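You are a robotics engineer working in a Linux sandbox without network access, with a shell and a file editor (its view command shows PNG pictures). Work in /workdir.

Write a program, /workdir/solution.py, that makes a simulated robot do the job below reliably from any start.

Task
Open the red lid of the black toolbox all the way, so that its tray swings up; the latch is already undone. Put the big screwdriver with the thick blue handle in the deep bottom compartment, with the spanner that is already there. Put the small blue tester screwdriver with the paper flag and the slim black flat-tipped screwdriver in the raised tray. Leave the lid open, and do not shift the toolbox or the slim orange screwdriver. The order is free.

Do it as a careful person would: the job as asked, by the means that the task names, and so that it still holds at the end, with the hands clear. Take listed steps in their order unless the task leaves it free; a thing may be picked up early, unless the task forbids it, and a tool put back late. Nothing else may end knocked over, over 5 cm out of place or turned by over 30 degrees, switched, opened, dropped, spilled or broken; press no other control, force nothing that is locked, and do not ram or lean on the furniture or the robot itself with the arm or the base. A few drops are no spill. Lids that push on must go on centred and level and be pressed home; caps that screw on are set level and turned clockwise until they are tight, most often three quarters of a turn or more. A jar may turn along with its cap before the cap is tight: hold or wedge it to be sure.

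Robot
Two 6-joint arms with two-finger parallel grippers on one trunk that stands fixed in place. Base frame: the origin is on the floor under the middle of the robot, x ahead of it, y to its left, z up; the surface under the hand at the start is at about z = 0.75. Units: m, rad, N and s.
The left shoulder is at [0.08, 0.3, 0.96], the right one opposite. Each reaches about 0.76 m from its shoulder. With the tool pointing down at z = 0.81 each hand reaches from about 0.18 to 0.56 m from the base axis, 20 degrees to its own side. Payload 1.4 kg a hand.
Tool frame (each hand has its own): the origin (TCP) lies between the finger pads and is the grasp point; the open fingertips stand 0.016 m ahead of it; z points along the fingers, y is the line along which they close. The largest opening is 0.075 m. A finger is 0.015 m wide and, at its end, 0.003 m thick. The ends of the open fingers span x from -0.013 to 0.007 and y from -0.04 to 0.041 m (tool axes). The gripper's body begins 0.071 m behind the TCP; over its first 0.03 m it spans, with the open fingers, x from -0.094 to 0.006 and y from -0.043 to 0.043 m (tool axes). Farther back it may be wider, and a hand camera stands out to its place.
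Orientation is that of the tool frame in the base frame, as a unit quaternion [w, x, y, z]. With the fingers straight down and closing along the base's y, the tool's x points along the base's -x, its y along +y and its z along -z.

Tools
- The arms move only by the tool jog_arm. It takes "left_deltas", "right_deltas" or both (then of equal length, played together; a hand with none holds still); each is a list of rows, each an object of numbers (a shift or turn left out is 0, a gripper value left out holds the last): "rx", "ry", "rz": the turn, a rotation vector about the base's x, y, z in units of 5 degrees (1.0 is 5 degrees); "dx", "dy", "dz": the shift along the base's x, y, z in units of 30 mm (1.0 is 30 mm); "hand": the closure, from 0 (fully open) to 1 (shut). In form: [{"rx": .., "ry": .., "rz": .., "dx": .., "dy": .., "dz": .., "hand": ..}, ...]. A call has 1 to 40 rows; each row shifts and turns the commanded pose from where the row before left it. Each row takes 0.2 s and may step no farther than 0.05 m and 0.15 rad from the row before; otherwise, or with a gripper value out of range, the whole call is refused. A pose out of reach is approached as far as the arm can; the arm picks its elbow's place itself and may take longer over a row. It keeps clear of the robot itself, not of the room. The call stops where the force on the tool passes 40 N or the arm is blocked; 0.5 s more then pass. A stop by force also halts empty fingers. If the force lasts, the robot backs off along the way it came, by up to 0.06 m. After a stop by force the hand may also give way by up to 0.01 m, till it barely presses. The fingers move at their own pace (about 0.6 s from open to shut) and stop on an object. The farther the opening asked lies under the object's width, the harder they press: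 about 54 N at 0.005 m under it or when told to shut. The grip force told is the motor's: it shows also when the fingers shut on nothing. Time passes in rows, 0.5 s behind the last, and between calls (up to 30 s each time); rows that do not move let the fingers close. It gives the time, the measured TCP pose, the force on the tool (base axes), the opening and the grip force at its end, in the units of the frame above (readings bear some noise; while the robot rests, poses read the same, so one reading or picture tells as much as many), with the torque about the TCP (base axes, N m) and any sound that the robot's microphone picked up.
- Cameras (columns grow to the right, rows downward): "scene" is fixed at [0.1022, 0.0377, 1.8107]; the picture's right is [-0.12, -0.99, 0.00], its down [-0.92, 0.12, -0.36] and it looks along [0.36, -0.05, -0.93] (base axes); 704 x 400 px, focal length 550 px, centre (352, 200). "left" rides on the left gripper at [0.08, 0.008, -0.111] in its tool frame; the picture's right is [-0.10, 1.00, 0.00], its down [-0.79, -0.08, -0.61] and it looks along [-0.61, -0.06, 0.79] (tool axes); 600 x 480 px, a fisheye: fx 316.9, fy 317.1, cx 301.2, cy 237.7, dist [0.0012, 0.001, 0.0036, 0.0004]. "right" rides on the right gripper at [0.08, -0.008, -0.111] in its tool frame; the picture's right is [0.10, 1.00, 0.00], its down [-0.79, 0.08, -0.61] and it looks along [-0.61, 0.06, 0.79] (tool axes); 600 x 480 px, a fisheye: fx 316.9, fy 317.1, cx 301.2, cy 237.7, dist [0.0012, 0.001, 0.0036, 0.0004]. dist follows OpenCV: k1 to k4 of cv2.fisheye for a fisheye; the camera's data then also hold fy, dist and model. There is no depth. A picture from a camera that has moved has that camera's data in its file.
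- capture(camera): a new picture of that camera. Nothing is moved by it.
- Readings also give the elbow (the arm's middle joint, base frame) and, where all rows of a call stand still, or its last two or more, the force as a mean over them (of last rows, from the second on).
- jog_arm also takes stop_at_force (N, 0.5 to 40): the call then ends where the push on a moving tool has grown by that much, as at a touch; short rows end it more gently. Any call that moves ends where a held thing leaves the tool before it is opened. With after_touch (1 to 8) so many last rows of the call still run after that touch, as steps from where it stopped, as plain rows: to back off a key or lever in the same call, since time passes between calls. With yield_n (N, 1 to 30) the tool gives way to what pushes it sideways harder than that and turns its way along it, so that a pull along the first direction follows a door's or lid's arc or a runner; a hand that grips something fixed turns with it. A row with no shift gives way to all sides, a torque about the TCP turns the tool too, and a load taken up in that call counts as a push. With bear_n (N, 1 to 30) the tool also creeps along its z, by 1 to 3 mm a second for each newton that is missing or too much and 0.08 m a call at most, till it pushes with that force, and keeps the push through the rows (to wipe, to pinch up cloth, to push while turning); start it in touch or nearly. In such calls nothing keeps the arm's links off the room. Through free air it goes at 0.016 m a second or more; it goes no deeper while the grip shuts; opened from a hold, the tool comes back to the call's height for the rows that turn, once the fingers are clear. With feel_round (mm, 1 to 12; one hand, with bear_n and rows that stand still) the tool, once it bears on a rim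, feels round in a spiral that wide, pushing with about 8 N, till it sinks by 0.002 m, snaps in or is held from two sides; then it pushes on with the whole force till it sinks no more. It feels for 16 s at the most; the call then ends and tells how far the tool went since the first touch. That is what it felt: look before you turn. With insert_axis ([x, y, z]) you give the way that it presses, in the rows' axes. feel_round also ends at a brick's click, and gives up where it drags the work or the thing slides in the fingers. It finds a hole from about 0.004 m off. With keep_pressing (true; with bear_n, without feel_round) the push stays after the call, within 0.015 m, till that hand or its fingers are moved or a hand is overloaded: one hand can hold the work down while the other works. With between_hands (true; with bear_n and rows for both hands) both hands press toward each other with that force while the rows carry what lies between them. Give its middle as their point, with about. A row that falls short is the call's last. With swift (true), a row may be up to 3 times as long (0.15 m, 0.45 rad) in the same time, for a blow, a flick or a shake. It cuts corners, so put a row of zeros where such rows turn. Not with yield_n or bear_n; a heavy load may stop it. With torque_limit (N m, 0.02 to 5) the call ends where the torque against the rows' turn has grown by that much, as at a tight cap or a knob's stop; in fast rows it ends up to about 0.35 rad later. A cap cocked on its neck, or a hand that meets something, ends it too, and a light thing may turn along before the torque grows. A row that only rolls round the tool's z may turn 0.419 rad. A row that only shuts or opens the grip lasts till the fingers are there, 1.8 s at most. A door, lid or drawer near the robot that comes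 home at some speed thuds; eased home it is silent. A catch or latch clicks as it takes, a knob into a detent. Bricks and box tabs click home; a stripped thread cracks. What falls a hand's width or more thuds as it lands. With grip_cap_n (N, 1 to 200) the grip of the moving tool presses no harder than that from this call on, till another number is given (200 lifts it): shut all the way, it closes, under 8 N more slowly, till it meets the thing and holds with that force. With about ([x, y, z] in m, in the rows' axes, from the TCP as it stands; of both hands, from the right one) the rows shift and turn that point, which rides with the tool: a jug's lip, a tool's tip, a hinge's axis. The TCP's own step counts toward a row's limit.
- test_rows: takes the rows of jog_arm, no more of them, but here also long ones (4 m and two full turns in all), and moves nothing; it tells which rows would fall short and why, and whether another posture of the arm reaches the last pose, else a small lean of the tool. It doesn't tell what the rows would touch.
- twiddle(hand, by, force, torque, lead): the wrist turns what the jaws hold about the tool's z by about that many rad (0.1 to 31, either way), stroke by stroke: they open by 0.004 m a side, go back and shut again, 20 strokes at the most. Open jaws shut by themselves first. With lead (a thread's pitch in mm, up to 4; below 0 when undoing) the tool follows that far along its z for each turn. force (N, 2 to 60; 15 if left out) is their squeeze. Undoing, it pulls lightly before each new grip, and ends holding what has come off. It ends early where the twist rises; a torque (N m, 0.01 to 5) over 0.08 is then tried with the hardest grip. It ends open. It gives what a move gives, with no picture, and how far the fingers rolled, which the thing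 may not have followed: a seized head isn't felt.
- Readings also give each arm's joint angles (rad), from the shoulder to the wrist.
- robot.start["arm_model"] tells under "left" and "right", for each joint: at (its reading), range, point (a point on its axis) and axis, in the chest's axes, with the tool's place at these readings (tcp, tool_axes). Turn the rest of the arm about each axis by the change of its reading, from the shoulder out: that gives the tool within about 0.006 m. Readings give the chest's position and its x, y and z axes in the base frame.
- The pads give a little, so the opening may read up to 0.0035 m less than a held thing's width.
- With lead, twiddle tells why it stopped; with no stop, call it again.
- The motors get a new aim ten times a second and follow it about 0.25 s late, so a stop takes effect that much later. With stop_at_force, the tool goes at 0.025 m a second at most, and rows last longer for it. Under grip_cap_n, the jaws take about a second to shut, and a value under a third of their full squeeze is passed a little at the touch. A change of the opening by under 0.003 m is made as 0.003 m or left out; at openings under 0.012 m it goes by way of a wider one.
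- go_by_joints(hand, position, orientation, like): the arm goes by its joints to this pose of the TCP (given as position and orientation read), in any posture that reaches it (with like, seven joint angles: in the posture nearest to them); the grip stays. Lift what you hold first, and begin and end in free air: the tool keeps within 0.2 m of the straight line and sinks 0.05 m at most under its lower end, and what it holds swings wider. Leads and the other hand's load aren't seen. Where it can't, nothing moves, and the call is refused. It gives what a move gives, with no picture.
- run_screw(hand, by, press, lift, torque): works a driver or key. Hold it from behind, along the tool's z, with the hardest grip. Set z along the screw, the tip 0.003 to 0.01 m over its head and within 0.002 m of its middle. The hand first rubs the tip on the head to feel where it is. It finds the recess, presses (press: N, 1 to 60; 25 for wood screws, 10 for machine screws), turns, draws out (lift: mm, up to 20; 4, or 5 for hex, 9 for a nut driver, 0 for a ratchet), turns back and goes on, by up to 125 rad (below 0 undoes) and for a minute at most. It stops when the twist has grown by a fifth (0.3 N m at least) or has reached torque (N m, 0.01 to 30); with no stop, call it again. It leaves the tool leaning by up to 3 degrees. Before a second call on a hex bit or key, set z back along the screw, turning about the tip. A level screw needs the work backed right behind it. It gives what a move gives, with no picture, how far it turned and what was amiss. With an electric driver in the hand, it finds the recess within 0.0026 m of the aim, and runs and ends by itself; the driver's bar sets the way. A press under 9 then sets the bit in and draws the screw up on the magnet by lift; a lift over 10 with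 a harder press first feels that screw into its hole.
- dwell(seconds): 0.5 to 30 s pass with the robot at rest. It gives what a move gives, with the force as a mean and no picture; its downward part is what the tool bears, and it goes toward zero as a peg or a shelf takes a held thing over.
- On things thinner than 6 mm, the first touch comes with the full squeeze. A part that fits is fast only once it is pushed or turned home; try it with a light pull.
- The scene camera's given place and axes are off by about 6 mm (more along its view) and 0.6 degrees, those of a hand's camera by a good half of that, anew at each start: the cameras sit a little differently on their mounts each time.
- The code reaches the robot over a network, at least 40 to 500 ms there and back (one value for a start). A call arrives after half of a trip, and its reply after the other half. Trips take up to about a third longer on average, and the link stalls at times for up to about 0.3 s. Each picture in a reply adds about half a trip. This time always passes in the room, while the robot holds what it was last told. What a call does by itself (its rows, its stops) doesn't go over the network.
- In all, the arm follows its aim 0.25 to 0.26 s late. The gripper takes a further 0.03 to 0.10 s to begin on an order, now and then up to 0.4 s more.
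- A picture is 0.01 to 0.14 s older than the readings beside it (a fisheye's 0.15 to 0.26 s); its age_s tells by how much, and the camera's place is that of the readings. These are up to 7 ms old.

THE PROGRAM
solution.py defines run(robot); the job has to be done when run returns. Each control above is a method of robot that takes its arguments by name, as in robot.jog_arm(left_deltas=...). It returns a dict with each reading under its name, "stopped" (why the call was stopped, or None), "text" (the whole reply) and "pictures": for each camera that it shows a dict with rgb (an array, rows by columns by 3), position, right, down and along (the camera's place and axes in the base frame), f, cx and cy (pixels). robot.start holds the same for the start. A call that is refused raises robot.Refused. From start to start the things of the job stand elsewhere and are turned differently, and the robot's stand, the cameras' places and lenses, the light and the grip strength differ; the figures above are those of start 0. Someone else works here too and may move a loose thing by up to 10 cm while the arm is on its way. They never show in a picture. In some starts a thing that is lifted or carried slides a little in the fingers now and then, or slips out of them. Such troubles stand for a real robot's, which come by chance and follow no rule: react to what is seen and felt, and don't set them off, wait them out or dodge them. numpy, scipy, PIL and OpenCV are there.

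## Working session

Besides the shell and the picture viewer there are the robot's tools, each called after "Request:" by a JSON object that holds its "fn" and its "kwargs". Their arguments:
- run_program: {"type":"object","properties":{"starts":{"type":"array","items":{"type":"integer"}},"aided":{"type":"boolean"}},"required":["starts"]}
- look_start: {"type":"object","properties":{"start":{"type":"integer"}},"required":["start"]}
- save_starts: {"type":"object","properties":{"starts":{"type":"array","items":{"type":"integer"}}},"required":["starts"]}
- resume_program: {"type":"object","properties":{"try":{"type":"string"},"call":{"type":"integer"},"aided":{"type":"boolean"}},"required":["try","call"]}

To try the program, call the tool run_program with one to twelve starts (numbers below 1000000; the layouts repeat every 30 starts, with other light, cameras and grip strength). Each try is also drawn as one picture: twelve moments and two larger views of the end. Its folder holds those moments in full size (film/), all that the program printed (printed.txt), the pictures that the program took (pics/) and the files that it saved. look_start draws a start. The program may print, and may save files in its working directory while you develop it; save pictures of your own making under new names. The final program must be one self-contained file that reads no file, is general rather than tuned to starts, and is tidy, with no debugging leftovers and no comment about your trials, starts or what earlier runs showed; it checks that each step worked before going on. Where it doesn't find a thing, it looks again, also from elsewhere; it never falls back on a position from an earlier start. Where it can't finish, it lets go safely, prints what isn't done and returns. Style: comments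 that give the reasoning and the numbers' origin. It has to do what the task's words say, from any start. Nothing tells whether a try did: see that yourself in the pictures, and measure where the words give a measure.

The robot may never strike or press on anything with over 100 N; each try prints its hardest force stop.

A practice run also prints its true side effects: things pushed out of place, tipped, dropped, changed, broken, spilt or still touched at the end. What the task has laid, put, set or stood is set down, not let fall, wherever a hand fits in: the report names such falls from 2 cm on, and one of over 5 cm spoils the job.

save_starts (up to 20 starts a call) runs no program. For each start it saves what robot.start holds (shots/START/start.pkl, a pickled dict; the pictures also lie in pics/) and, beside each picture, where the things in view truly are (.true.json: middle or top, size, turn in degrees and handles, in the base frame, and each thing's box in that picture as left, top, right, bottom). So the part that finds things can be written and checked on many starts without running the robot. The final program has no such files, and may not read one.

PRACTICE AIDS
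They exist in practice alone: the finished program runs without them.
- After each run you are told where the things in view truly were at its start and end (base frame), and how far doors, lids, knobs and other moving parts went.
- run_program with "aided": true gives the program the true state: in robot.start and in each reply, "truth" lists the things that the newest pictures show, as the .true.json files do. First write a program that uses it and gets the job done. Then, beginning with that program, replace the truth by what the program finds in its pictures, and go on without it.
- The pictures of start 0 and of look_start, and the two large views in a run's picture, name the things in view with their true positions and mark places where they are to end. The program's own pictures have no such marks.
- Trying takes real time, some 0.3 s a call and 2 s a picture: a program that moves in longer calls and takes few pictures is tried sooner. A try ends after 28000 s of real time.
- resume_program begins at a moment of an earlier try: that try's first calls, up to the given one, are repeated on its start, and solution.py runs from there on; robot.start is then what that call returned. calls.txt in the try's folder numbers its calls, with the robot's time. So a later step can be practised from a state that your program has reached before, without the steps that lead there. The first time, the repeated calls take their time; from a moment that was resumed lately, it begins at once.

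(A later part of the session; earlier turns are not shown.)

Request:
{"fn": "run_program", "kwargs": {"starts": [654159,989230,968127,556787,431221,207619]}}

```text
start 654159: the program ran to its end; ended at 257 s after 111 calls; force stops 0; side effects: none; picture: runs/030_start654159/film.png
truly, at the start (base frame, m): toolbox lid middle [0.484, 0.0, 0.871], turned to -0.0 degrees (shut 0.0, open 120.0); big cross-head screwdriver middle [0.395, 0.276, 0.76], turned -90.0 degrees; mains tester screwdriver middle [0.53, -0.246, 0.756], turned 138.0 degrees; toolbox tray inside top [0.491, -0.025, 0.834], turned -90.0 degrees; slim flat screwdriver middle [0.654, 0.312, 0.755], turned 61.0 degrees; tester flag label middle [0.529, -0.219, 0.754], turned to 4.0 degrees (shut 0.0, open 170.0); slim cross-head screwdriver middle [0.553, -0.4, 0.755], turned 0.0 degrees; toolbox latch middle [0.407, 0.0, 0.81], turned to 160.0 degrees (shut 0.0, open 160.0); toolbox handle middle [0.513, 0.0, 0.88], turned to -0.0 degrees (shut 0.0, open 90.0); toolbox middle [0.481, 0.0, 0.797], turned -90.0 degrees
truly, at the end (base frame, m): toolbox lid middle [0.619, 0.0, 0.897], turned to 120.0 degrees (shut 0.0, open 120.0); big cross-head screwdriver middle [0.465, -0.006, 0.768], turned -89.0 degrees; toolbox bottom top [0.473, 0.0, 0.754], turned -90.0 degrees; mains tester screwdriver middle [0.555, -0.026, 0.868], turned -90.0 degrees; toolbox tray inside top [0.566, -0.025, 0.862], turned -90.0 degrees; slim flat screwdriver middle [0.576, -0.015, 0.867], turned -96.0 degrees
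truly, parts that move: toolbox lid turns from 0 (shut) to 120 (open) degrees: -0 at the start, -0 to 120 on the way, 120 at the end; tester flag label turns from 0 (shut) to 170 (open) degrees: 4 at the start, -96.9 to 4.1 on the way, -96.9 at the end; toolbox latch turns from 0 (shut) to 160 (open) degrees: 160 at the start, 160 to 160 on the way, 160 at the end; toolbox handle turns from 0 (shut) to 90 (open) degrees: -0 at the start, -0 to -0 on the way, 0 at the end; toolbox tray turns from 0 (shut) to 120 (open) degrees: 120 at the start, 120 to 120 on the way, 120 at the end; right tray link turns from 0 (shut) to 120 (open) degrees: 120 at the start, 120 to 120 on the way, 120 at the end; left tray link turns from 0 (shut) to 120 (open) degrees: 120 at the start, 120 to 120 on the way, 120 at the end
Done: the lid is open and the screwdrivers are in their places.

start 989230: the program ran to its end; ended at 436 s after 173 calls; force stops 0; side effects: none; picture: runs/030_start989230/film.png
truly, at the start (base frame, m): toolbox lid middle [0.539, 0.044, 0.871], turned to -0.0 degrees (shut 0.0, open 120.0); big cross-head screwdriver middle [0.477, 0.302, 0.76], turned -43.0 degrees; mains tester screwdriver middle [0.584, -0.22, 0.756], turned -42.0 degrees; slim flat screwdriver middle [0.613, 0.21, 0.755], turned 175.0 degrees; tester flag label middle [0.585, -0.247, 0.754], turned to 4.0 degrees (shut 0.0, open 170.0); slim cross-head screwdriver middle [0.608, -0.356, 0.755], turned 0.0 degrees; toolbox latch middle [0.462, 0.044, 0.81], turned to 160.0 degrees (shut 0.0, open 160.0); toolbox handle middle [0.568, 0.044, 0.88], turned to -0.0 degrees (shut 0.0, open 90.0); toolbox middle [0.536, 0.044, 0.797], turned -90.0 degrees
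truly, at the end (base frame, m): toolbox lid middle [0.674, 0.044, 0.897], turned to 120.0 degrees (shut 0.0, open 120.0); big cross-head screwdriver middle [0.515, 0.048, 0.763], turned -96.0 degrees; toolbox bottom top [0.528, 0.044, 0.754], turned -90.0 degrees; mains tester screwdriver middle [0.629, 0.022, 0.878], turned 95.0 degrees; toolbox tray inside top [0.621, 0.019, 0.862], turned -90.0 degrees; slim flat screwdriver middle [0.632, 0.042, 0.867], turned 90.0 degrees
truly, parts that move: toolbox lid turns from 0 (shut) to 120 (open) degrees: -0 at the start, -0 to 120 on the way, 120 at the end; tester flag label turns from 0 (shut) to 170 (open) degrees: 4 at the start, 4 to 4.1 on the way, 4.1 at the end; toolbox latch turns from 0 (shut) to 160 (open) degrees: 160 at the start, 160 to 160 on the way, 160 at the end; toolbox handle turns from 0 (shut) to 90 (open) degrees: -0 at the start, -0 to -0 on the way, 0 at the end; toolbox tray turns from 0 (shut) to 120 (open) degrees: 120 at the start, 120 to 120 on the way, 120 at the end; right tray link turns from 0 (shut) to 120 (open) degrees: 120 at the start, 120 to 120 on the way, 120 at the end; left tray link turns from 0 (shut) to 120 (open) degrees: 120 at the start, 120 to 120 on the way, 120 at the end
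Setback: the slim black screwdriver is not where it was seen.
Setback: no way was found to carry the slim black screwdriver.
Done: the lid is open and the screwdrivers are in their places.

start 968127: the program ran to its end; ended at 272 s after 142 calls; force stops 0; side effects: none; picture: runs/030_start968127/film.png
truly, at the start (base frame, m): toolbox lid middle [0.552, -0.1, 0.871], turned to -0.0 degrees (shut 0.0, open 120.0); big cross-head screwdriver middle [0.526, 0.182, 0.76], turned 105.0 degrees; mains tester screwdriver middle [0.659, -0.411, 0.756], turned -15.0 degrees; toolbox tray inside top [0.559, -0.125, 0.834], turned -90.0 degrees; slim flat screwdriver middle [0.669, 0.128, 0.755], turned -9.0 degrees; toolbox latch middle [0.475, -0.1, 0.81], turned to 160.0 degrees (shut 0.0, open 160.0); toolbox middle [0.549, -0.1, 0.797], turned -90.0 degrees; toolbox handle middle [0.581, -0.1, 0.88], turned to -0.0 degrees (shut 0.0, open 90.0); slim cross-head screwdriver middle [0.621, -0.5, 0.755], turned 0.0 degrees; tester flag label middle [0.671, -0.435, 0.754], turned to 4.0 degrees (shut 0.0, open 170.0)
truly, at the end (base frame, m): toolbox lid middle [0.687, -0.1, 0.897], turned to 120.0 degrees (shut 0.0, open 120.0); big cross-head screwdriver middle [0.523, -0.079, 0.763], turned 90.0 degrees; toolbox bottom top [0.541, -0.1, 0.754], turned -90.0 degrees; mains tester screwdriver middle [0.633, -0.135, 0.868], turned 94.0 degrees; toolbox tray inside top [0.634, -0.125, 0.862], turned -90.0 degrees; slim flat screwdriver middle [0.653, -0.116, 0.867], turned -96.0 degrees
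truly, parts that move: toolbox lid turns from 0 (shut) to 120 (open) degrees: -0 at the start, -0 to 120 on the way, 120 at the end; toolbox latch turns from 0 (shut) to 160 (open) degrees: 160 at the start, 160 to 160 on the way, 160 at the end; toolbox handle turns from 0 (shut) to 90 (open) degrees: -0 at the start, -0 to -0 on the way, 0 at the end; tester flag label turns from 0 (shut) to 170 (open) degrees: 4 at the start, -33.4 to 4.1 on the way, -33.4 at the end; left tray link turns from 0 (shut) to 120 (open) degrees: 120 at the start, 120 to 120 on the way, 120 at the end; toolbox tray turns from 0 (shut) to 120 (open) degrees: 120 at the start, 120 to 120 on the way, 120 at the end; right tray link turns from 0 (shut) to 120 (open) degrees: 120 at the start, 120 to 120 on the way, 120 at the end
Done: the lid is open and the screwdrivers are in their places.

start 556787: the program ran to its end; ended at 751 s after 242 calls; force stops 0; side effects: none; picture: runs/030_start556787/film.png
truly, at the start (base frame, m): toolbox lid middle [0.579, -0.05, 0.871], turned to -0.0 degrees (shut 0.0, open 120.0); big cross-head screwdriver middle [0.543, 0.34, 0.76], turned -5.0 degrees; mains tester screwdriver middle [0.592, -0.266, 0.756], turned 150.0 degrees; toolbox tray inside top [0.586, -0.075, 0.834], turned -90.0 degrees; slim flat screwdriver middle [0.635, 0.264, 0.755], turned -26.0 degrees; tester flag label middle [0.586, -0.24, 0.754], turned to 4.0 degrees (shut 0.0, open 170.0); toolbox latch middle [0.502, -0.05, 0.81], turned to 160.0 degrees (shut 0.0, open 160.0); slim cross-head screwdriver middle [0.648, -0.45, 0.755], turned 0.0 degrees; toolbox middle [0.576, -0.05, 0.797], turned -90.0 degrees; toolbox handle middle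 [0.608, -0.05, 0.88], turned to -0.0 degrees (shut 0.0, open 90.0); right cable port cover middle [0.8, -0.399, 0.738], turned -90.0 degrees
truly, at the end (base frame, m): toolbox lid middle [0.714, -0.05, 0.897], turned to 120.0 degrees (shut 0.0, open 120.0); big cross-head screwdriver middle [0.592, -0.031, 0.773], turned -86.0 degrees; toolbox bottom top [0.568, -0.05, 0.754], turned -90.0 degrees; mains tester screwdriver middle [0.67, -0.075, 0.868], turned -90.0 degrees; toolbox tray inside top [0.661, -0.075, 0.862], turned -90.0 degrees; slim flat screwdriver middle [0.689, -0.06, 0.867], turned -88.0 degrees
truly, parts that move: toolbox lid turns from 0 (shut) to 120 (open) degrees: -0 at the start, -0 to 120 on the way, 120 at the end; tester flag label turns from 0 (shut) to 170 (open) degrees: 4 at the start, -71.2 to 4.1 on the way, -71.2 at the end; toolbox latch turns from 0 (shut) to 160 (open) degrees: 160 at the start, 160 to 160 on the way, 160 at the end; toolbox handle turns from 0 (shut) to 90 (open) degrees: -0 at the start, -0 to -0 on the way, 0 at the end; toolbox tray turns from 0 (shut) to 120 (open) degrees: 120 at the start, 120 to 120 on the way, 120 at the end; left tray link turns from 0 (shut) to 120 (open) degrees: 120 at the start, 120 to 120 on the way, 120 at the end; right tray link turns from 0 (shut) to 120 (open) degrees: 120 at the start, 120 to 120 on the way, 120 at the end
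Setback: the slim black screwdriver was not found.
Setback: the slim black screwdriver was not found.
Setback: the slim black screwdriver was not found.
Setback: the slim black screwdriver was not found.
Setback: the slim black screwdriver was not found.
Not done: the slim black screwdriver was not seen in its place.

start 431221: the program ran to its end; ended at 252 s after 111 calls; force stops 0; side effects: none; picture: runs/030_start431221/film.png
truly, at the start (base frame, m): toolbox lid middle [0.416, -0.1, 0.871], turned to -0.0 degrees (shut 0.0, open 120.0); big cross-head screwdriver middle [0.327, 0.176, 0.76], turned -90.0 degrees; mains tester screwdriver middle [0.395, -0.35, 0.756], turned 0.0 degrees; toolbox tray inside top [0.423, -0.125, 0.834], turned -90.0 degrees; slim flat screwdriver middle [0.543, 0.21, 0.755], turned -88.0 degrees; tester flag label middle [0.413, -0.37, 0.754], turned to 4.0 degrees (shut 0.0, open 170.0); toolbox handle middle [0.445, -0.1, 0.88], turned to -0.0 degrees (shut 0.0, open 90.0); toolbox latch middle [0.339, -0.1, 0.81], turned to 160.0 degrees (shut 0.0, open 160.0); toolbox middle [0.413, -0.1, 0.797], turned -90.0 degrees; slim cross-head screwdriver middle [0.485, -0.5, 0.755], turned 0.0 degrees
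truly, at the end (base frame, m): toolbox lid middle [0.551, -0.1, 0.897], turned to 120.0 degrees (shut 0.0, open 120.0); big cross-head screwdriver middle [0.396, -0.102, 0.768], turned -88.0 degrees; toolbox bottom top [0.405, -0.1, 0.754], turned -90.0 degrees; mains tester screwdriver middle [0.51, -0.111, 0.868], turned 86.0 degrees; toolbox tray inside top [0.498, -0.125, 0.862], turned -90.0 degrees; slim flat screwdriver middle [0.495, -0.116, 0.867], turned -99.0 degrees; slim cross-head screwdriver middle [0.485, -0.5, 0.755], turned 0.0 degrees
truly, parts that move: toolbox lid turns from 0 (shut) to 120 (open) degrees: -0 at the start, -0 to 120 on the way, 120 at the end; tester flag label turns from 0 (shut) to 170 (open) degrees: 4 at the start, -35.2 to 4.1 on the way, -35.2 at the end; toolbox handle turns from 0 (shut) to 90 (open) degrees: -0 at the start, -0 to -0 on the way, 0 at the end; toolbox latch turns from 0 (shut) to 160 (open) degrees: 160 at the start, 160 to 160 on the way, 160 at the end; left tray link turns from 0 (shut) to 120 (open) degrees: 120 at the start, 120 to 120 on the way, 120 at the end; toolbox tray turns from 0 (shut) to 120 (open) degrees: 120 at the start, 120 to 120 on the way, 120 at the end; right tray link turns from 0 (shut) to 120 (open) degrees: 120 at the start, 120 to 120 on the way, 120 at the end
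Done: the lid is open and the screwdrivers are in their places.

start 207619: the program ran to its end; ended at 284 s after 137 calls; force stops 0; side effects: none; picture: runs/030_start207619/film.png
truly, at the start (base frame, m): toolbox lid middle [0.662, -0.05, 0.871], turned to -0.0 degrees (shut 0.0, open 120.0); big cross-head screwdriver middle [0.5, 0.157, 0.76], turned 121.0 degrees; mains tester screwdriver middle [0.569, -0.334, 0.756], turned 8.0 degrees; toolbox tray inside top [0.669, -0.075, 0.834], turned -90.0 degrees; slim flat screwdriver middle [0.639, 0.245, 0.755], turned -14.0 degrees; tester flag label middle [0.59, -0.352, 0.754], turned to 4.0 degrees (shut 0.0, open 170.0); toolbox latch middle [0.585, -0.05, 0.81], turned to 160.0 degrees (shut 0.0, open 160.0); toolbox middle [0.659, -0.05, 0.797], turned -90.0 degrees; slim cross-head screwdriver middle [0.731, -0.45, 0.755], turned 0.0 degrees; toolbox handle middle [0.691, -0.05, 0.88], turned to -0.0 degrees (shut 0.0, open 90.0)
truly, at the end (base frame, m): toolbox lid middle [0.797, -0.051, 0.897], turned to 120.0 degrees (shut 0.0, open 120.0); big cross-head screwdriver middle [0.699, -0.063, 0.763], turned 98.0 degrees; toolbox bottom top [0.65, -0.05, 0.754], turned -90.0 degrees; mains tester screwdriver middle [0.745, -0.077, 0.868], turned 101.0 degrees; toolbox tray inside top [0.744, -0.076, 0.862], turned -90.0 degrees; slim flat screwdriver middle [0.757, -0.073, 0.867], turned 103.0 degrees
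truly, parts that move: toolbox lid turns from 0 (shut) to 120 (open) degrees: -0 at the start, -0 to 120 on the way, 120 at the end; tester flag label turns from 0 (shut) to 170 (open) degrees: 4 at the start, -12 to 4.1 on the way, -12 at the end; toolbox latch turns from 0 (shut) to 160 (open) degrees: 160 at the start, 160 to 160 on the way, 160 at the end; toolbox handle turns from 0 (shut) to 90 (open) degrees: -0 at the start, -0 to -0 on the way, 0 at the end; toolbox tray turns from 0 (shut) to 120 (open) degrees: 120 at the start, 120 to 120 on the way, 120 at the end; left tray link turns from 0 (shut) to 120 (open) degrees: 120 at the start, 120 to 120 on the way, 120 at the end; right tray link turns from 0 (shut) to 120 (open) degrees: 120 at the start, 120 to 120 on the way, 120 at the end
Done: the lid is open and the screwdrivers are in their places.
```

View /workdir/runs/030_start556787/film.png

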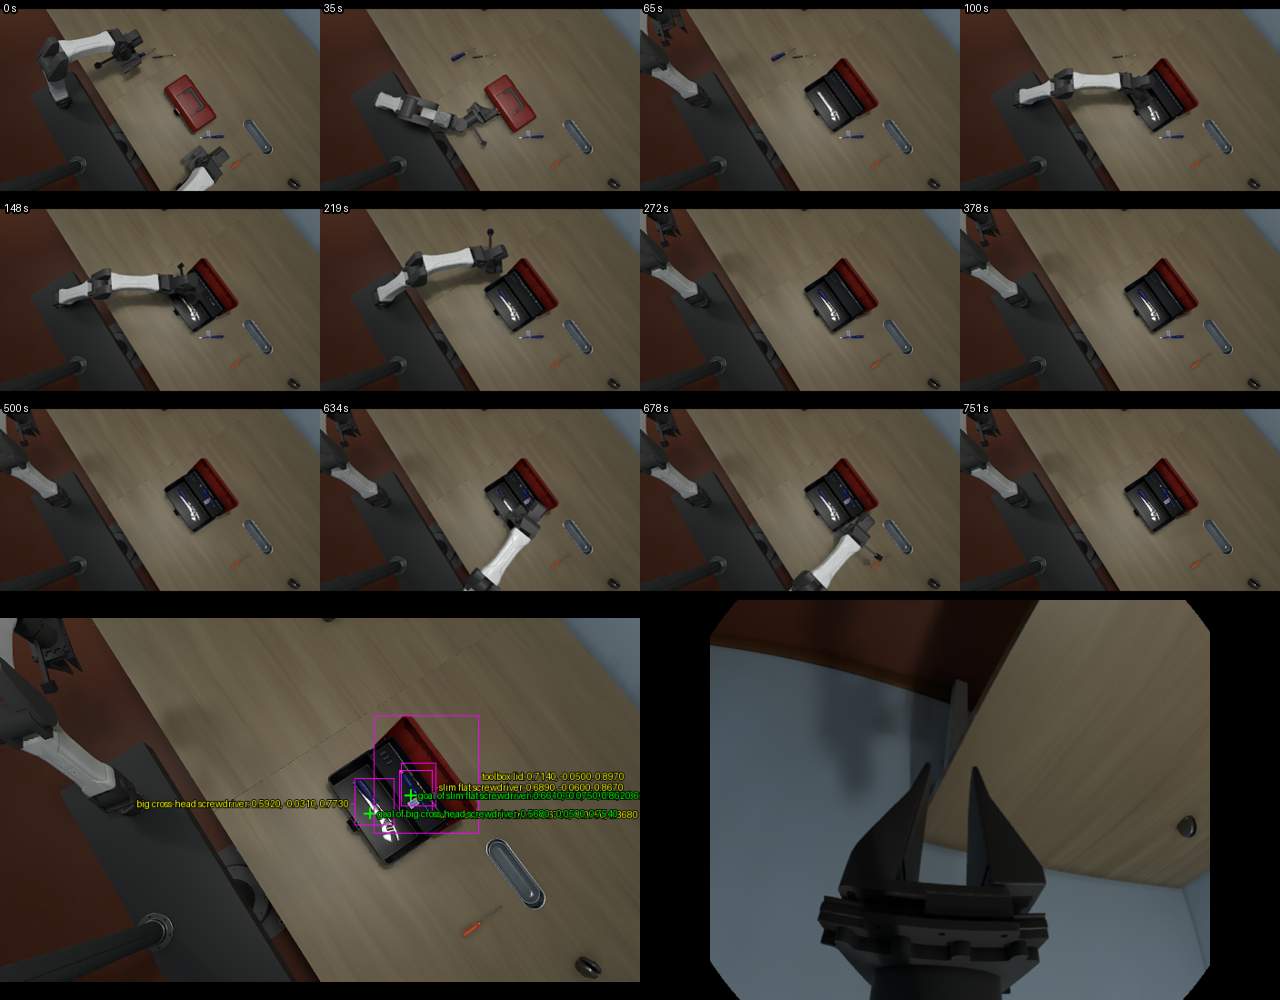

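View /workdir/runs/030_start989230/film.png

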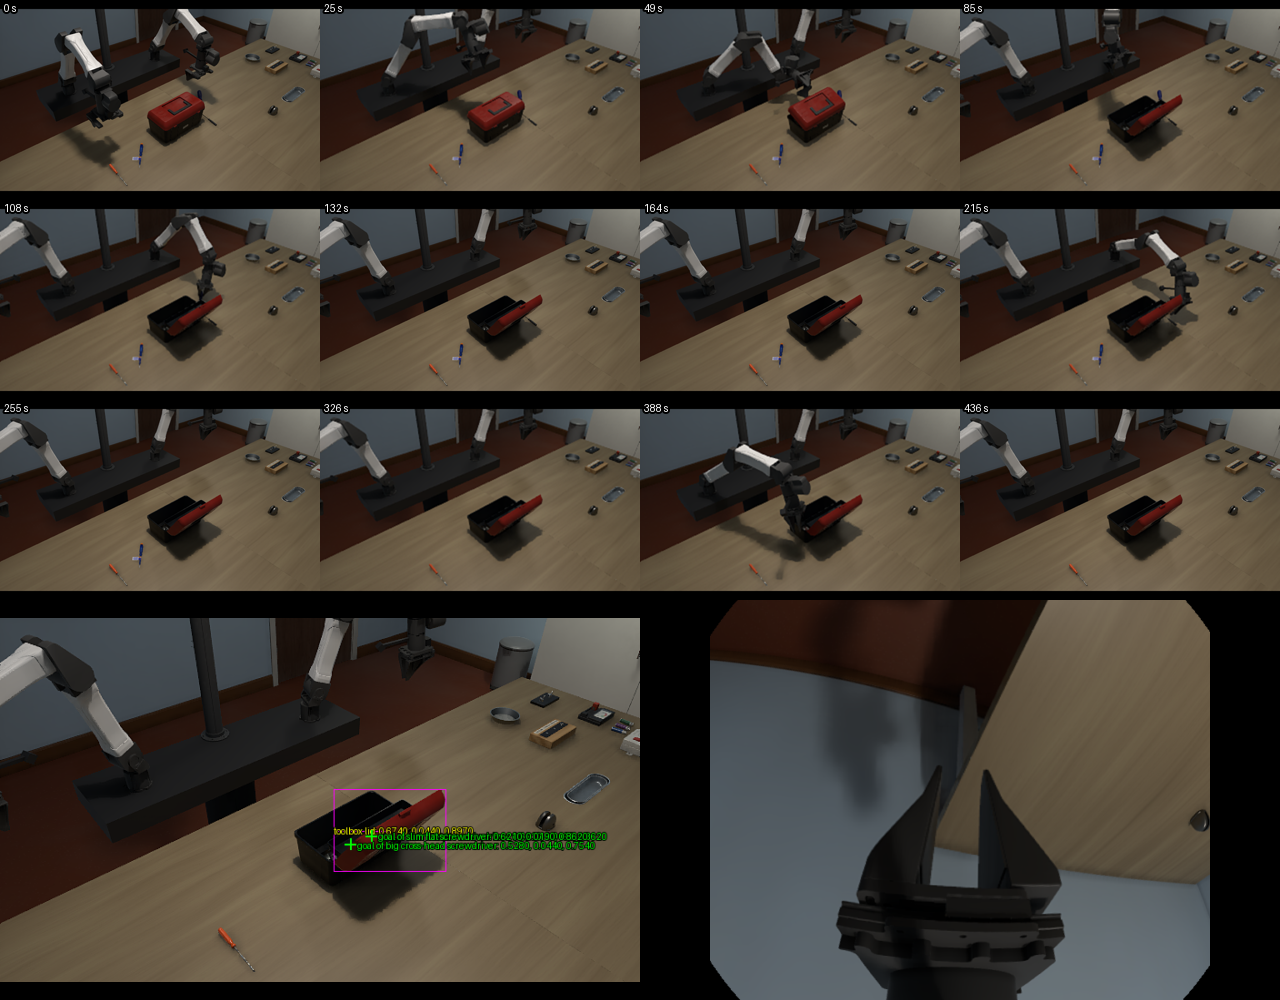

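```bash
cd /workdir && sed -n 400,800p solution.py
```

```text
    def span(self, points, slack):
        """By how many pixels these points may be off, if the camera is off by slack and by 1 degree for each 5 mm."""
        return self.lens['f'] * slack * (3.5 + 1 / norm(points - self.eye))

    def seek(self, pixels, normals, reach, red):
        """The clearest edge within reach along each normal: from red to not red, or from dark to lighter."""
        if not len(pixels):
            return pixels, np.zeros(0, bool)
        reach, half = np.clip(reach, 4, 60), 6
        steps = np.arange(-reach.max() - 3, reach.max() + 3.5, 0.5)
        across = np.array([-1.5, 0, 1.5])[:, None, None, None] * vec(normals[:, 1], -normals[:, 0])[:, None]
        lines = pixels[:, None] + steps[:, None] * normals[:, None] + across
        chroma = self.sample(self.chroma, lines).mean(0)
        level = self.sample(self.redness if red else -self.grey, lines).mean(0)
        before, after = level[:, half - 3:-half - 3], level[:, half + 3:3 - half]
        if red:                                 # clear from 4 grey levels on, if the redness falls by over half
            falls = level[:, 2 * half:] < 0.4 * level[:, :-2 * half]
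            clear = (before - after) / 4 * (chroma[:, :-2 * half] > 0.38) * falls
        else:                                   # clear from a fifth more light on, which is above the grain
            clear = np.log((6 - after) / (6 - before)) / 0.17
        clear *= (chroma[:, 2 * half:] < 0.42) * (abs(steps[half:-half]) <= reach[:, None])
        best, rows = clear.argmax(1), np.arange(len(pixels))
        # The area under the step places the edge to a fraction of a pixel, however blurred it is.
        step = level[rows[:, None], best[:, None] + np.arange(2 * half + 1)]
        high, low = step[:, :2].mean(1)[:, None], step[:, -2:].mean(1)[:, None]
        area = np.clip((step - low) / np.maximum(high - low, 1e-3), 0, 1).sum(1)
        hits = pixels + (steps[best + half] + (area - half - 0.5) / 2)[:, None] * normals
        return hits, (clear[rows, best] > 1) & (abs(steps[best + half]) < reach - 0.5) & self.shows(hits)


def fit_edges(view, place, edges, guess, covariance, slack):
    """Fits parameters, known beforehand as guess and covariance, so that a model's outline meets the picture's edges.

    place(x) puts the view in the model's frame. edges(slack) gives model points, the pixels found for them, the normals
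    there and how many were looked for. Returns x, its covariance, and the number and share of the points that fit.
    """
    x, prior = guess.copy(), np.linalg.inv(covariance)
    for slack in np.geomspace(slack, 0.0008, 7):
        place(x)
        points, hits, normals, sought = edges(slack)
        if len(points) < 10:
            return guess, covariance, 0, 0.0
        noise = np.hypot(0.7, 0.0005 * view.lens['f'] / norm(points - view.eye))    # the model is good to half a mm
        scale, misses = np.maximum(noise, view.span(points, slack) / 5), []
        for nudge in np.vstack([0 * x, 1e-6 * np.eye(len(x))]):
            place(x + nudge)
            misses.append(((view.project(points) - hits) * normals).sum(-1))
        miss, slope, step = misses[0], (np.array(misses[1:]) - misses[0]).T / 1e-6, 0 * x
        for widen in (3, 2, 1.5, 1, 1, 1):
            # Cauchy weights; neighbouring points share the model's faults, so each counts as three times as noisy.
            weight = 1 / (1 + ((miss + slope @ step) / (scale * widen)) ** 2) / (3 * scale) ** 2
            known = slope.T @ (weight[:, None] * slope) + prior
            step = np.linalg.solve(known, -slope.T @ (weight * miss) - prior @ (x - guess))
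        x = x + step
    good = int((abs(miss + slope @ step) < 2 * noise).sum())
    return x, np.linalg.inv(known), good, good / sought


class Solid:
    """A convex part of the toolbox, stacked from rounded rectangles: (half size in x, in y, corner radius, z) in mm."""

    def __init__(self, red, rings, x=0.0, swing=0.0):
        arc = np.arange(4)[:, None] * np.pi / 2 + np.linspace(0, np.pi / 2, 5)
        sx, sy = np.array([[1], [-1], [-1], [1]]), np.array([[1], [1], [-1], [-1]])
        corners = np.vstack([vec(x + sx * (a - r) + r * np.cos(arc), sy * (b - r) + r * np.sin(arc), z).reshape(-1, 3)
                             for a, b, r, z in rings]) * MM
        corners = HINGE + (corners - HINGE) @ turn(1, swing).T
        hull = ConvexHull(corners)
        edges = [(f, g, *np.delete(hull.simplices[f], k)) for f, others in enumerate(hull.neighbors)
                 for k, g in enumerate(others) if g > f]
        self.red, self.planes, self.corners = red, hull.equations, corners
        self.faces, self.ends = np.array(edges)[:, :2], corners[np.array(edges)[:, 2:]]

    def outline(self, eye, spacing):
        """Points on its outline as seen from eye, spacing radians apart, with their tangents and outward directions."""
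        facing = (self.planes[:, :3] @ eye + self.planes[:, 3] > 0)[self.faces]
        a, b = np.moveaxis(self.ends[facing[:, 0] != facing[:, 1]], 1, 0)
        reached = np.r_[0, np.cumsum(norm(unit(a - eye) - unit(b - eye)))]
        at = np.interp(np.arange(spacing / 2, reached[-1], spacing), reached, np.arange(len(reached)))
        a, b = a[at.astype(int)], b[at.astype(int)]
        outward = unit(np.cross(b - a, a - eye))
        outward *= np.sign(outward @ (eye - self.corners.mean(0)))[:, None]
        return a + (at % 1)[:, None] * (b - a), unit(b - a), outward

    def covers(self, eye, points):
        """Whether the rays from eye through these points meet it."""
        height, climb = self.planes[:, :3] @ eye + self.planes[:, 3], (points - eye) @ self.planes[:, :3].T
        meets = -height / np.where(abs(climb) < 1e-12, 1e-12, climb)
        return np.where(climb < 0, meets, 0).max(-1) < np.where(climb >= 0, meets, np.inf).min(-1)


def box_solids(is_open):
    """The parts whose outlines show, those that cover others first."""
    lid = Solid(True, [(69.8, 137.9, 13.8, 95), (64.6, 132.7, 10.4, 119.6), (62.6, 130.7, 12.7, 123.9),
                       (56.5, 124.6, 13.3, 132.5)], swing=LID_OPEN * is_open)
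    rim = Solid(False, [(69.2, 138.5, 15.1, 85.3), (69.2, 138.5, 15.1, 95)])
    body = Solid(False, [(61.9, 127.2, 15.4, 2.7), (67.3, 135, 15.9, 85.3)])
    tray = Solid(False, [(31, 124, 6, 112), (40, 128.4, 6, 133)], x=85)
    return [tray, rim, body, lid] if is_open else [lid, rim, body]


def paint(solids, eye, points):
    """What the rays through these points should show: 0 background, 1 the red lid, 2 black plastic."""
    seen = np.zeros(points.shape[:-1], int)
    for solid in solids[::-1]:
        seen[solid.covers(eye, points)] = 1 if solid.red else 2
    return seen


def box_edges(view, solids, slack):
    """The edges that the box should show and those found for them. The view is placed in the box frame."""
    found, sought, pixel = [], 0, 1 / view.lens['f']
    for solid in solids:
        points, tangents, outward = solid.outline(view.eye, (5 if 'dist' in view.lens else 3) * pixel)
        offsets = np.array([-5, -2, 2, 5])[:, None, None] * pixel * norm(points - view.eye)[:, None] * outward
        far_in, inside, outside, far_out = paint(solids, view.eye, points + offsets)
        pixels, normals = view.normals(points, tangents, outward)
        plain = (inside == (1 if solid.red else 2)) & (inside != outside) & (far_out != inside) & view.shows(pixels)
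        plain &= (far_out == outside) & (far_in == inside)
        normals[outside == 1] *= -1
        for red in (True, False):
            # Shadows make dark edges too, so a far search trusts only the red ones.
            chosen = plain & (((inside == 1) | (outside == 1)) == red) & (red or slack < 0.01)
            hits, ok = view.seek(pixels[chosen], normals[chosen], view.span(points[chosen], slack), red)
            found.append((points[chosen][ok], hits[ok], normals[chosen][ok]))
            sought += chosen.sum()
    return (*(np.vstack(part) for part in zip(*found)), sought)


def find_box(view, solids):
    """Roughly the box's x, y and heading in a picture from above, or None: by the red patch as long as the lid."""
    cell = 0.004                                # of a map at the lid's height; the lid is 0.28 m long
    grid = vec(np.arange(0.26, 1.0, cell)[None], np.arange(-0.65, 0.65, cell)[:, None], TABLE + 0.13)
    pixels = view.project(grid)
    red = ((view.sample(view.hue, pixels) > 0.17) & view.shows(pixels)).astype(np.uint8)
    red = cv2.morphologyEx(red, cv2.MORPH_CLOSE, np.ones((5, 5), np.uint8))
    red = cv2.drawContours(red, cv2.findContours(red, cv2.RETR_EXTERNAL, cv2.CHAIN_APPROX_NONE)[0], -1, 1, -1)
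    red = cv2.morphologyEx(red, cv2.MORPH_OPEN, np.ones((5, 5), np.uint8))
    patches = [contour for contour in cv2.findContours(red, cv2.RETR_EXTERNAL, cv2.CHAIN_APPROX_NONE)[0]
               if abs(max(cv2.minAreaRect(contour)[1]) * cell - 0.285) < 0.05]
    if not patches:
        return None
    patch = max(patches, key=cv2.contourArea)
    _, size, angle = cv2.minAreaRect(patch)
    heading = ((angle + 90 * (size[0] > size[1]) + 90) % 180 - 90) * DEG       # the latch is on the robot's side
    centre = grid[cv2.drawContours(0 * red, [patch], 0, 1, -1) > 0].mean(0)
    near = centre + vec(np.arange(-0.3, 0.3, 0.006)[:, None], np.arange(-0.25, 0.25, 0.006), 0).reshape(-1, 3)
    box, R = np.r_[centre[:2], TABLE], turn(2, heading)
    for _ in range(3):                          # shift the model until its red part lies where the patch does
        box += centre - near[paint(solids, (view.eye - box) @ R, (near - box) @ R) == 1].mean(0)
    return np.r_[box[:2], heading]


# The hand cameras sit up to some millimetres off their given places, which is too much for the 8 mm catch. The outline
# of the open fingers tells where they are. These are that outline's lines for the right hand, in mm in the tool frame,
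# each with its outward direction; the left hand is the mirror image.
FINGER_LINES = [([(7, -39.3, 14.5), (7, -43, -10), (7, -57.2, -46)], (0, -1, 0)),
                ([(7, 39.3, 14.5), (7, 43.1, -10), (7, 58.9, -50)], (0, 1, 0)),
                ([(-6.2, -37.5, 15), (-20.3, -37.5, -3), (-41.4, -37.5, -40)], (0, 1, 0)),
                ([(-4, 37.5, 15), (-19.4, 37.5, -3), (-43.8, 37.5, -40)], (0, -1, 0)),
                ([(7, -24, -65.2), (7, -5, -65.2)], (0, 0, 1)), ([(7, 2, -75.3), (7, 18, -75.3)], (0, 0, 1))]


def given_mount(side):
    """A hand camera's place and axes in the tool frame, as the data sheet has them."""
    return (np.array([0.0804, 0.0079 * side, -0.111]),
            np.array([[-0.0982 * side, 0.9952, 0], [-0.7871, -0.0778 * side, -0.612], [-0.609, -0.06 * side, 0.7909]]))


def find_mount(view, side):
    """The camera's true mount, from a picture of the open fingers, and how many outline points bear it out."""
    rows = []
    for line, outward in FINGER_LINES:
        for a, b in zip(np.array(line), np.array(line[1:])):
            count = int(norm(b - a) / 2)
            rows += [(MM * (a + (b - a) * (k + 0.5) / count), unit(b - a), outward) for k in range(count)]
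    points, tangents, outward = np.moveaxis(np.array(rows) * [1, -side, 1], 1, 0)
    eye, axes = given_mount(side)

    def place(x):
        view.eye, view.axes = eye + x[:3], axes @ spin(x[3:]).T

    def edges(slack):
        pixels, normals = view.normals(points, tangents, outward)
        hits, ok = view.seek(pixels, normals, view.span(points, slack), False)
        return points[ok], hits[ok], normals[ok], len(points)

    x, _, good, _ = fit_edges(view, place, edges, np.zeros(6), np.diag(np.repeat([0.005, 0.008], 3) ** 2), 0.005)
    place(x)
    return good, (view.eye, view.axes)


# A screwdriver in full view has a likeness of 0.65 to 0.9. Half hidden it has less, as have seams and dark specks.
SEEN, SURE = 0.45, 0.6


def tint(view, colour, thing, background):
    """How strongly the step in log colour from the background to a thing speaks for that colour; about 1 if it is."""
    if view.ground == 'change':
        return (thing.mean(-1) - background.mean(-1) - 0.01) / 0.05
    step = thing - background
    bluer, darker = step[..., 2] - step[..., 0], -step.mean(-1)
    if colour == 'blue':                        # the step is larger from the brown table than from the grey box
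        return (bluer - 0.15) / 0.6 if view.ground == 'table' else (bluer - 0.1) / 0.2
    if colour == 'orange':
        return -bluer / 0.5
    if colour == 'black':
        return darker / 0.5 - over(bluer - 0.45) / 0.2 - over(-bluer - 0.15) / 0.2
    return abs(darker) / 0.2                    # steel is lighter or darker, as the light falls


def likeness(view, tool, middles, axes):
    """How well the picture shows this screwdriver at each of these places; up to 1.

    Every 8 mm along it, its colour must stand out from both sides, which no shadow's edge or larger thing does.
    Beyond either end it must not.
    """
    past = np.array([0.009, 0.015])
    along = np.r_[tool.along, tool.along[0] - past, tool.along[-1] + past]
    radius, wanted = (np.r_[values, values[[1, 1, -1, -1]]] for values in (tool.radius, tool.colour))
    points = middles[:, None] + along[:, None] * axes[:, None]
    rays = points - view.eye
    pad = np.maximum(0.003, 1.8 * norm(rays) / view.lens['f'])
    lanes = np.stack(np.broadcast_arrays(-radius - pad, radius + pad, -0.6 * radius, 0.6 * radius))
    pixels = view.project(points + lanes[..., None] * unit(np.cross(axes[:, None], rays)))
    colours, shown = view.sample(view.log, pixels), view.shows(pixels).all(0)
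    marks = np.zeros(shown.shape)
    for colour in set(wanted):
        part = colours[:, :, wanted == colour]
        marks[:, wanted == colour] = np.tanh(over(tint(view, colour, part[2:], part[:2])).min(0))
    marks[:, -4:] *= -1
    marks = np.where(shown, marks, np.r_[np.full(len(along) - 4, 0.35), np.zeros(4)])   # hidden parts say little
    # Black on black makes no change; steel has no colour of its own.
    weight = np.where(wanted == 'black', 0.1, 1.0) if view.ground == 'change' else np.where(wanted == 'metal', 0.5, 1.0)
    return marks @ weight / weight[:-4].sum()


def spot(view, tool, bay, centre, reach):
    """The best match (likeness, middle, heading) with the handle within reach of centre, on that bay's floor."""
    cell = 0.003
    span = np.arange(-reach, reach, cell)
    grid = vec(centre[0] + span[:, None], centre[1] + span, TABLE + bay.floor * MM + tool.thickness / 2)
    pixels = view.project(grid)
    flat = view.sample(view.log, pixels)        # a map of the floor; seeds are where the handle's colour stands out
    stands_out = tint(view, tool.colour[3], flat, cv2.medianBlur((over(flat) * 45).astype(np.uint8), 23) / 45)
    stands_out = cv2.GaussianBlur(stands_out, (0, 0), tool.thickness / cell / 4) * view.shows(pixels)
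    ridge = (stands_out > 0.35) & (stands_out > 0.85 * cv2.dilate(stands_out, np.ones((3, 3), np.uint8)))
    ridge &= np.indices(ridge.shape).sum(0) % 2 == 0
    if not ridge.any():
        return 0.0, None, None
    seeds = grid[ridge][np.argsort(-stands_out[ridge])[:500]]
    rows = np.array([[*seed, heading] for seed in seeds for heading in np.arange(0, 360, 10) * DEG])

    def rate(handles):
        axes = turn(2, handles[:, 3])[..., 0]
        middles = handles[:, :3] - tool.grip * axes
        return likeness(view, tool, middles, axes), middles

    random = np.random.default_rng(0)           # ever fewer of the best are kept, and tried again ever closer by
    for keep, scatter in ((60, 1.0), (30, 0.7), (12, 0.4), (6, 0.2), (3, 0.1)):
        best = rows[np.argsort(-rate(rows)[0])[:keep]]
        rows = np.vstack([best, np.repeat(best, 1200 // keep, 0)])
        rows[keep:] += scatter * random.normal(size=rows[keep:].shape) * [0.003, 0.003, 0, 3 * DEG]
    scores, middles = rate(rows)
    return scores.max(), middles[scores.argmax()], rows[scores.argmax(), 3]


# --------------------------------------------------------------------------------------------------------- the robot

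# The joints' errors: a part that stays, and a part that changes with posture and load. Together they give the
# "some millimetres and 2 to 6 degrees" of the data sheet.
FIXED_ERROR = np.array([15, 15, 20, 30, 30, 30]) * 1e-3
LOOSE_ERROR = np.array([3, 6, 8, 8, 7, 7]) * 1e-3
FRICTION = np.array([3, 29, 5, 4, 5, 4]) * 1e-3         # by how much each joint trails; the shoulder per metre of reach


class Arm:
    """One arm. Its postures are true joint angles: the readings plus the errors that World has estimated."""

    def __init__(self, world, name, slot):
        self.world, self.name, self.side = world, name, SIDES[name]
        self.fixed, self.loose = slice(slot, slot + 6), slice(slot + 6, slot + 12)
        self.mount, self.mount_support = given_mount(self.side), 0
        self.aim = self.read_pose()
        self.tool = self.hold = None                    # what it holds, and how
        self.is_aside = self.knows_box = False
        self.barred = []                                # readings that the robot's controller did not go to

    def read(self, key):
        return np.array(self.world.reply[f'{self.name}_{key}'])

    def read_pose(self):
        return self.read('position'), Rotation.from_quat(np.roll(self.read('orientation'), -1)).as_matrix()

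    def reading(self):
        return inverse(self.side, *self.read_pose())

    def error(self, x=None):
        x = self.world.x if x is None else x
        return x[self.fixed] + x[self.loose]

    def posture(self):
        return self.reading() + self.error()

    def pose(self):
        return forward(self.side, self.posture())[:2]

    def joints(self, p, R):
        return inverse(self.side, p, R)

    def opening(self):
        return float(self.read('gripper_width'))

    def holds(self):
        """Whether the opening fits the handle. The pads give by up to 3.5 mm, and the handle is waisted."""
        return 0.65 * self.tool.thickness < self.opening() < self.tool.thickness + 0.004

    def balls(self):
        hand = hand_balls(self.opening())
        return hand if self.tool is None else np.vstack([hand, self.tool.balls(*self.hold)])

    def cover(self, q, balls):
        """Centres and radii, in this posture, of these balls on the hand and of four more on the forearm and wrist."""
        p, R, links = forward(self.side, q)
        hand = p[..., None, :] + balls[..., :3] @ np.swapaxes(R, -1, -2)
        forearm = links[..., :1, :] + np.array([[0.5], [0.75]]) * (links[..., 1:2, :] - links[..., :1, :])
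        return (np.concatenate([hand, forearm, links[..., 1:, :]], -2),
                np.concatenate([balls[..., 3], np.full(balls.shape[:-2] + (4,), LINK_RADIUS)], -1))

    def strain(self, q):
        """Cost of a posture: joints near their limits, and parts so near the robot that its controller would balk."""
        q = q - self.error()
        room = spare(q)
        p, R, links = forward(self.side, q)
        elbow, wrist = links[..., 0, :], links[..., 1, :]
        outside = from_robot(p[..., None, :] + OUTER_BALLS[:, :3] @ np.swapaxes(R, -1, -2)) - OUTER_BALLS[:, 3]
        return (((over(0.2 - room) / 0.1) ** 2 + (over(0.08 - room) / 0.015) ** 2).sum(-1)
                + (over(0.095 - from_segment(p + R @ CAMERA, elbow, wrist)) / 0.005) ** 2       # camera and forearm
                + (over(0.155 - from_segment(0, elbow[..., :2], wrist[..., :2])) / 0.006) ** 2  # mast and forearm
                + (over(0.08 - outside.min(-1)) / 0.004) ** 2                                   # hand and trunk
                + sum(50 * np.exp(-(norm(q - barred) / 0.25) ** 2) for barred in self.barred))

    def calibrate(self, reply):
        """Measures the camera's mount in this reply's picture, and keeps the best-founded result."""
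        support, mount = find_mount(View(reply['pictures'][self.name], self), self.side)
        if support > self.mount_support:
            self.mount_support, self.mount = support, mount

    def send(self, rows, **options):
        """One call of jog_arm. After a stop the robot's commanded pose is the measured one."""
        before = self.reading()
        try:
            self.world.reply = self.world.robot.jog_arm(**{f'{self.name}_deltas': rows}, **options)
            trouble = self.world.reply['stopped']
        except self.world.robot.Refused as refusal:
            trouble = str(refusal)
        self.world.forget(self, norm(self.reading() - before))
        if trouble:
            self.aim = self.read_pose()
            raise Setback(f'the {self.name} arm stopped: {trouble}')

    def follow(self, postures, free=True):
        """Goes through these postures, a row each. Unless it is free, it may be meeting something on the way."""
        expected, rows, readings = self.reading(), [], np.array(postures) - self.error()
        if spare(readings).min() < 0:
            raise Setback(f'the {self.name} arm cannot reach that far')
        for q in readings:
            # A joint that is to move is aimed ahead by what friction makes it trail; the shoulder's grows with load.
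            friction = FRICTION * [1, UPPER_ARM * np.sin(q[1]) + FOREARM * np.sin(q[1] + q[2]) + 0.05, 1, 1, 1, 1]
            aimed = q + friction * np.clip((q - expected) / 0.002, -1, 1)
            expected = np.clip(expected, aimed - friction, aimed + friction)
            p, R, _ = forward(self.side, aimed)
            step = np.r_[(p - self.aim[0]) / 0.03, rotvec(R @ self.aim[1].T) / (5 * DEG)]
            parts = int(max(norm(step[:3]), norm(step[3:])) / 1.6) + 1          # a row may have 1.67 and 1.72 units
            rows += parts * [dict(zip(('dx', 'dy', 'dz', 'rx', 'ry', 'rz'), (step / parts).tolist()))]
            self.aim = p, R
        rows.append({'dz': 0.0})                        # time to come to rest, so that a picture shows this pose
        for first in range(0, len(rows), 40):
            self.send(rows[first:first + 40])
        (p, R), (P, Q, _) = self.read_pose(), forward(self.side, expected)
        shift, twist = p - P, rotvec(R @ Q.T)
        if max(norm(shift) / 0.025, norm(twist) / (3 * DEG)) > (1 if free else 2):      # over twice the usual sag
            self.aim = p, R                             # the robot goes on from as far as it got
            self.barred.append(readings[-1])
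            raise Setback(f'the {self.name} arm did not get where it was sent')
        if free:                                        # part of what is left is sag, and will be there next time too
            self.aim = self.aim[0] + 0.3 * shift, spin(0.3 * twist) @ self.aim[1]

    def slide(self, p, R, pace=0.01, free=True):
        """Goes in a straight line, at pace metres a row."""
        p0, R0 = self.pose()
        twist = rotvec(R @ R0.T)
        share = np.linspace(0, 1, int(max(norm(p - p0), 0.2 * norm(twist)) / pace) + 2)[1:, None]
        self.follow(self.joints(p0 + share * (p - p0), spin(share * twist) @ R0), free)

    def settle(self, p, R, tolerance=0.0015):
        """Goes there, and corrects what friction leaves."""
        for _ in range(5):
            if norm(self.pose()[0] - p) < tolerance and norm(rotvec(R @ self.pose()[1].T)) < 1.5 * DEG:
                break
            self.slide(p, R)
```

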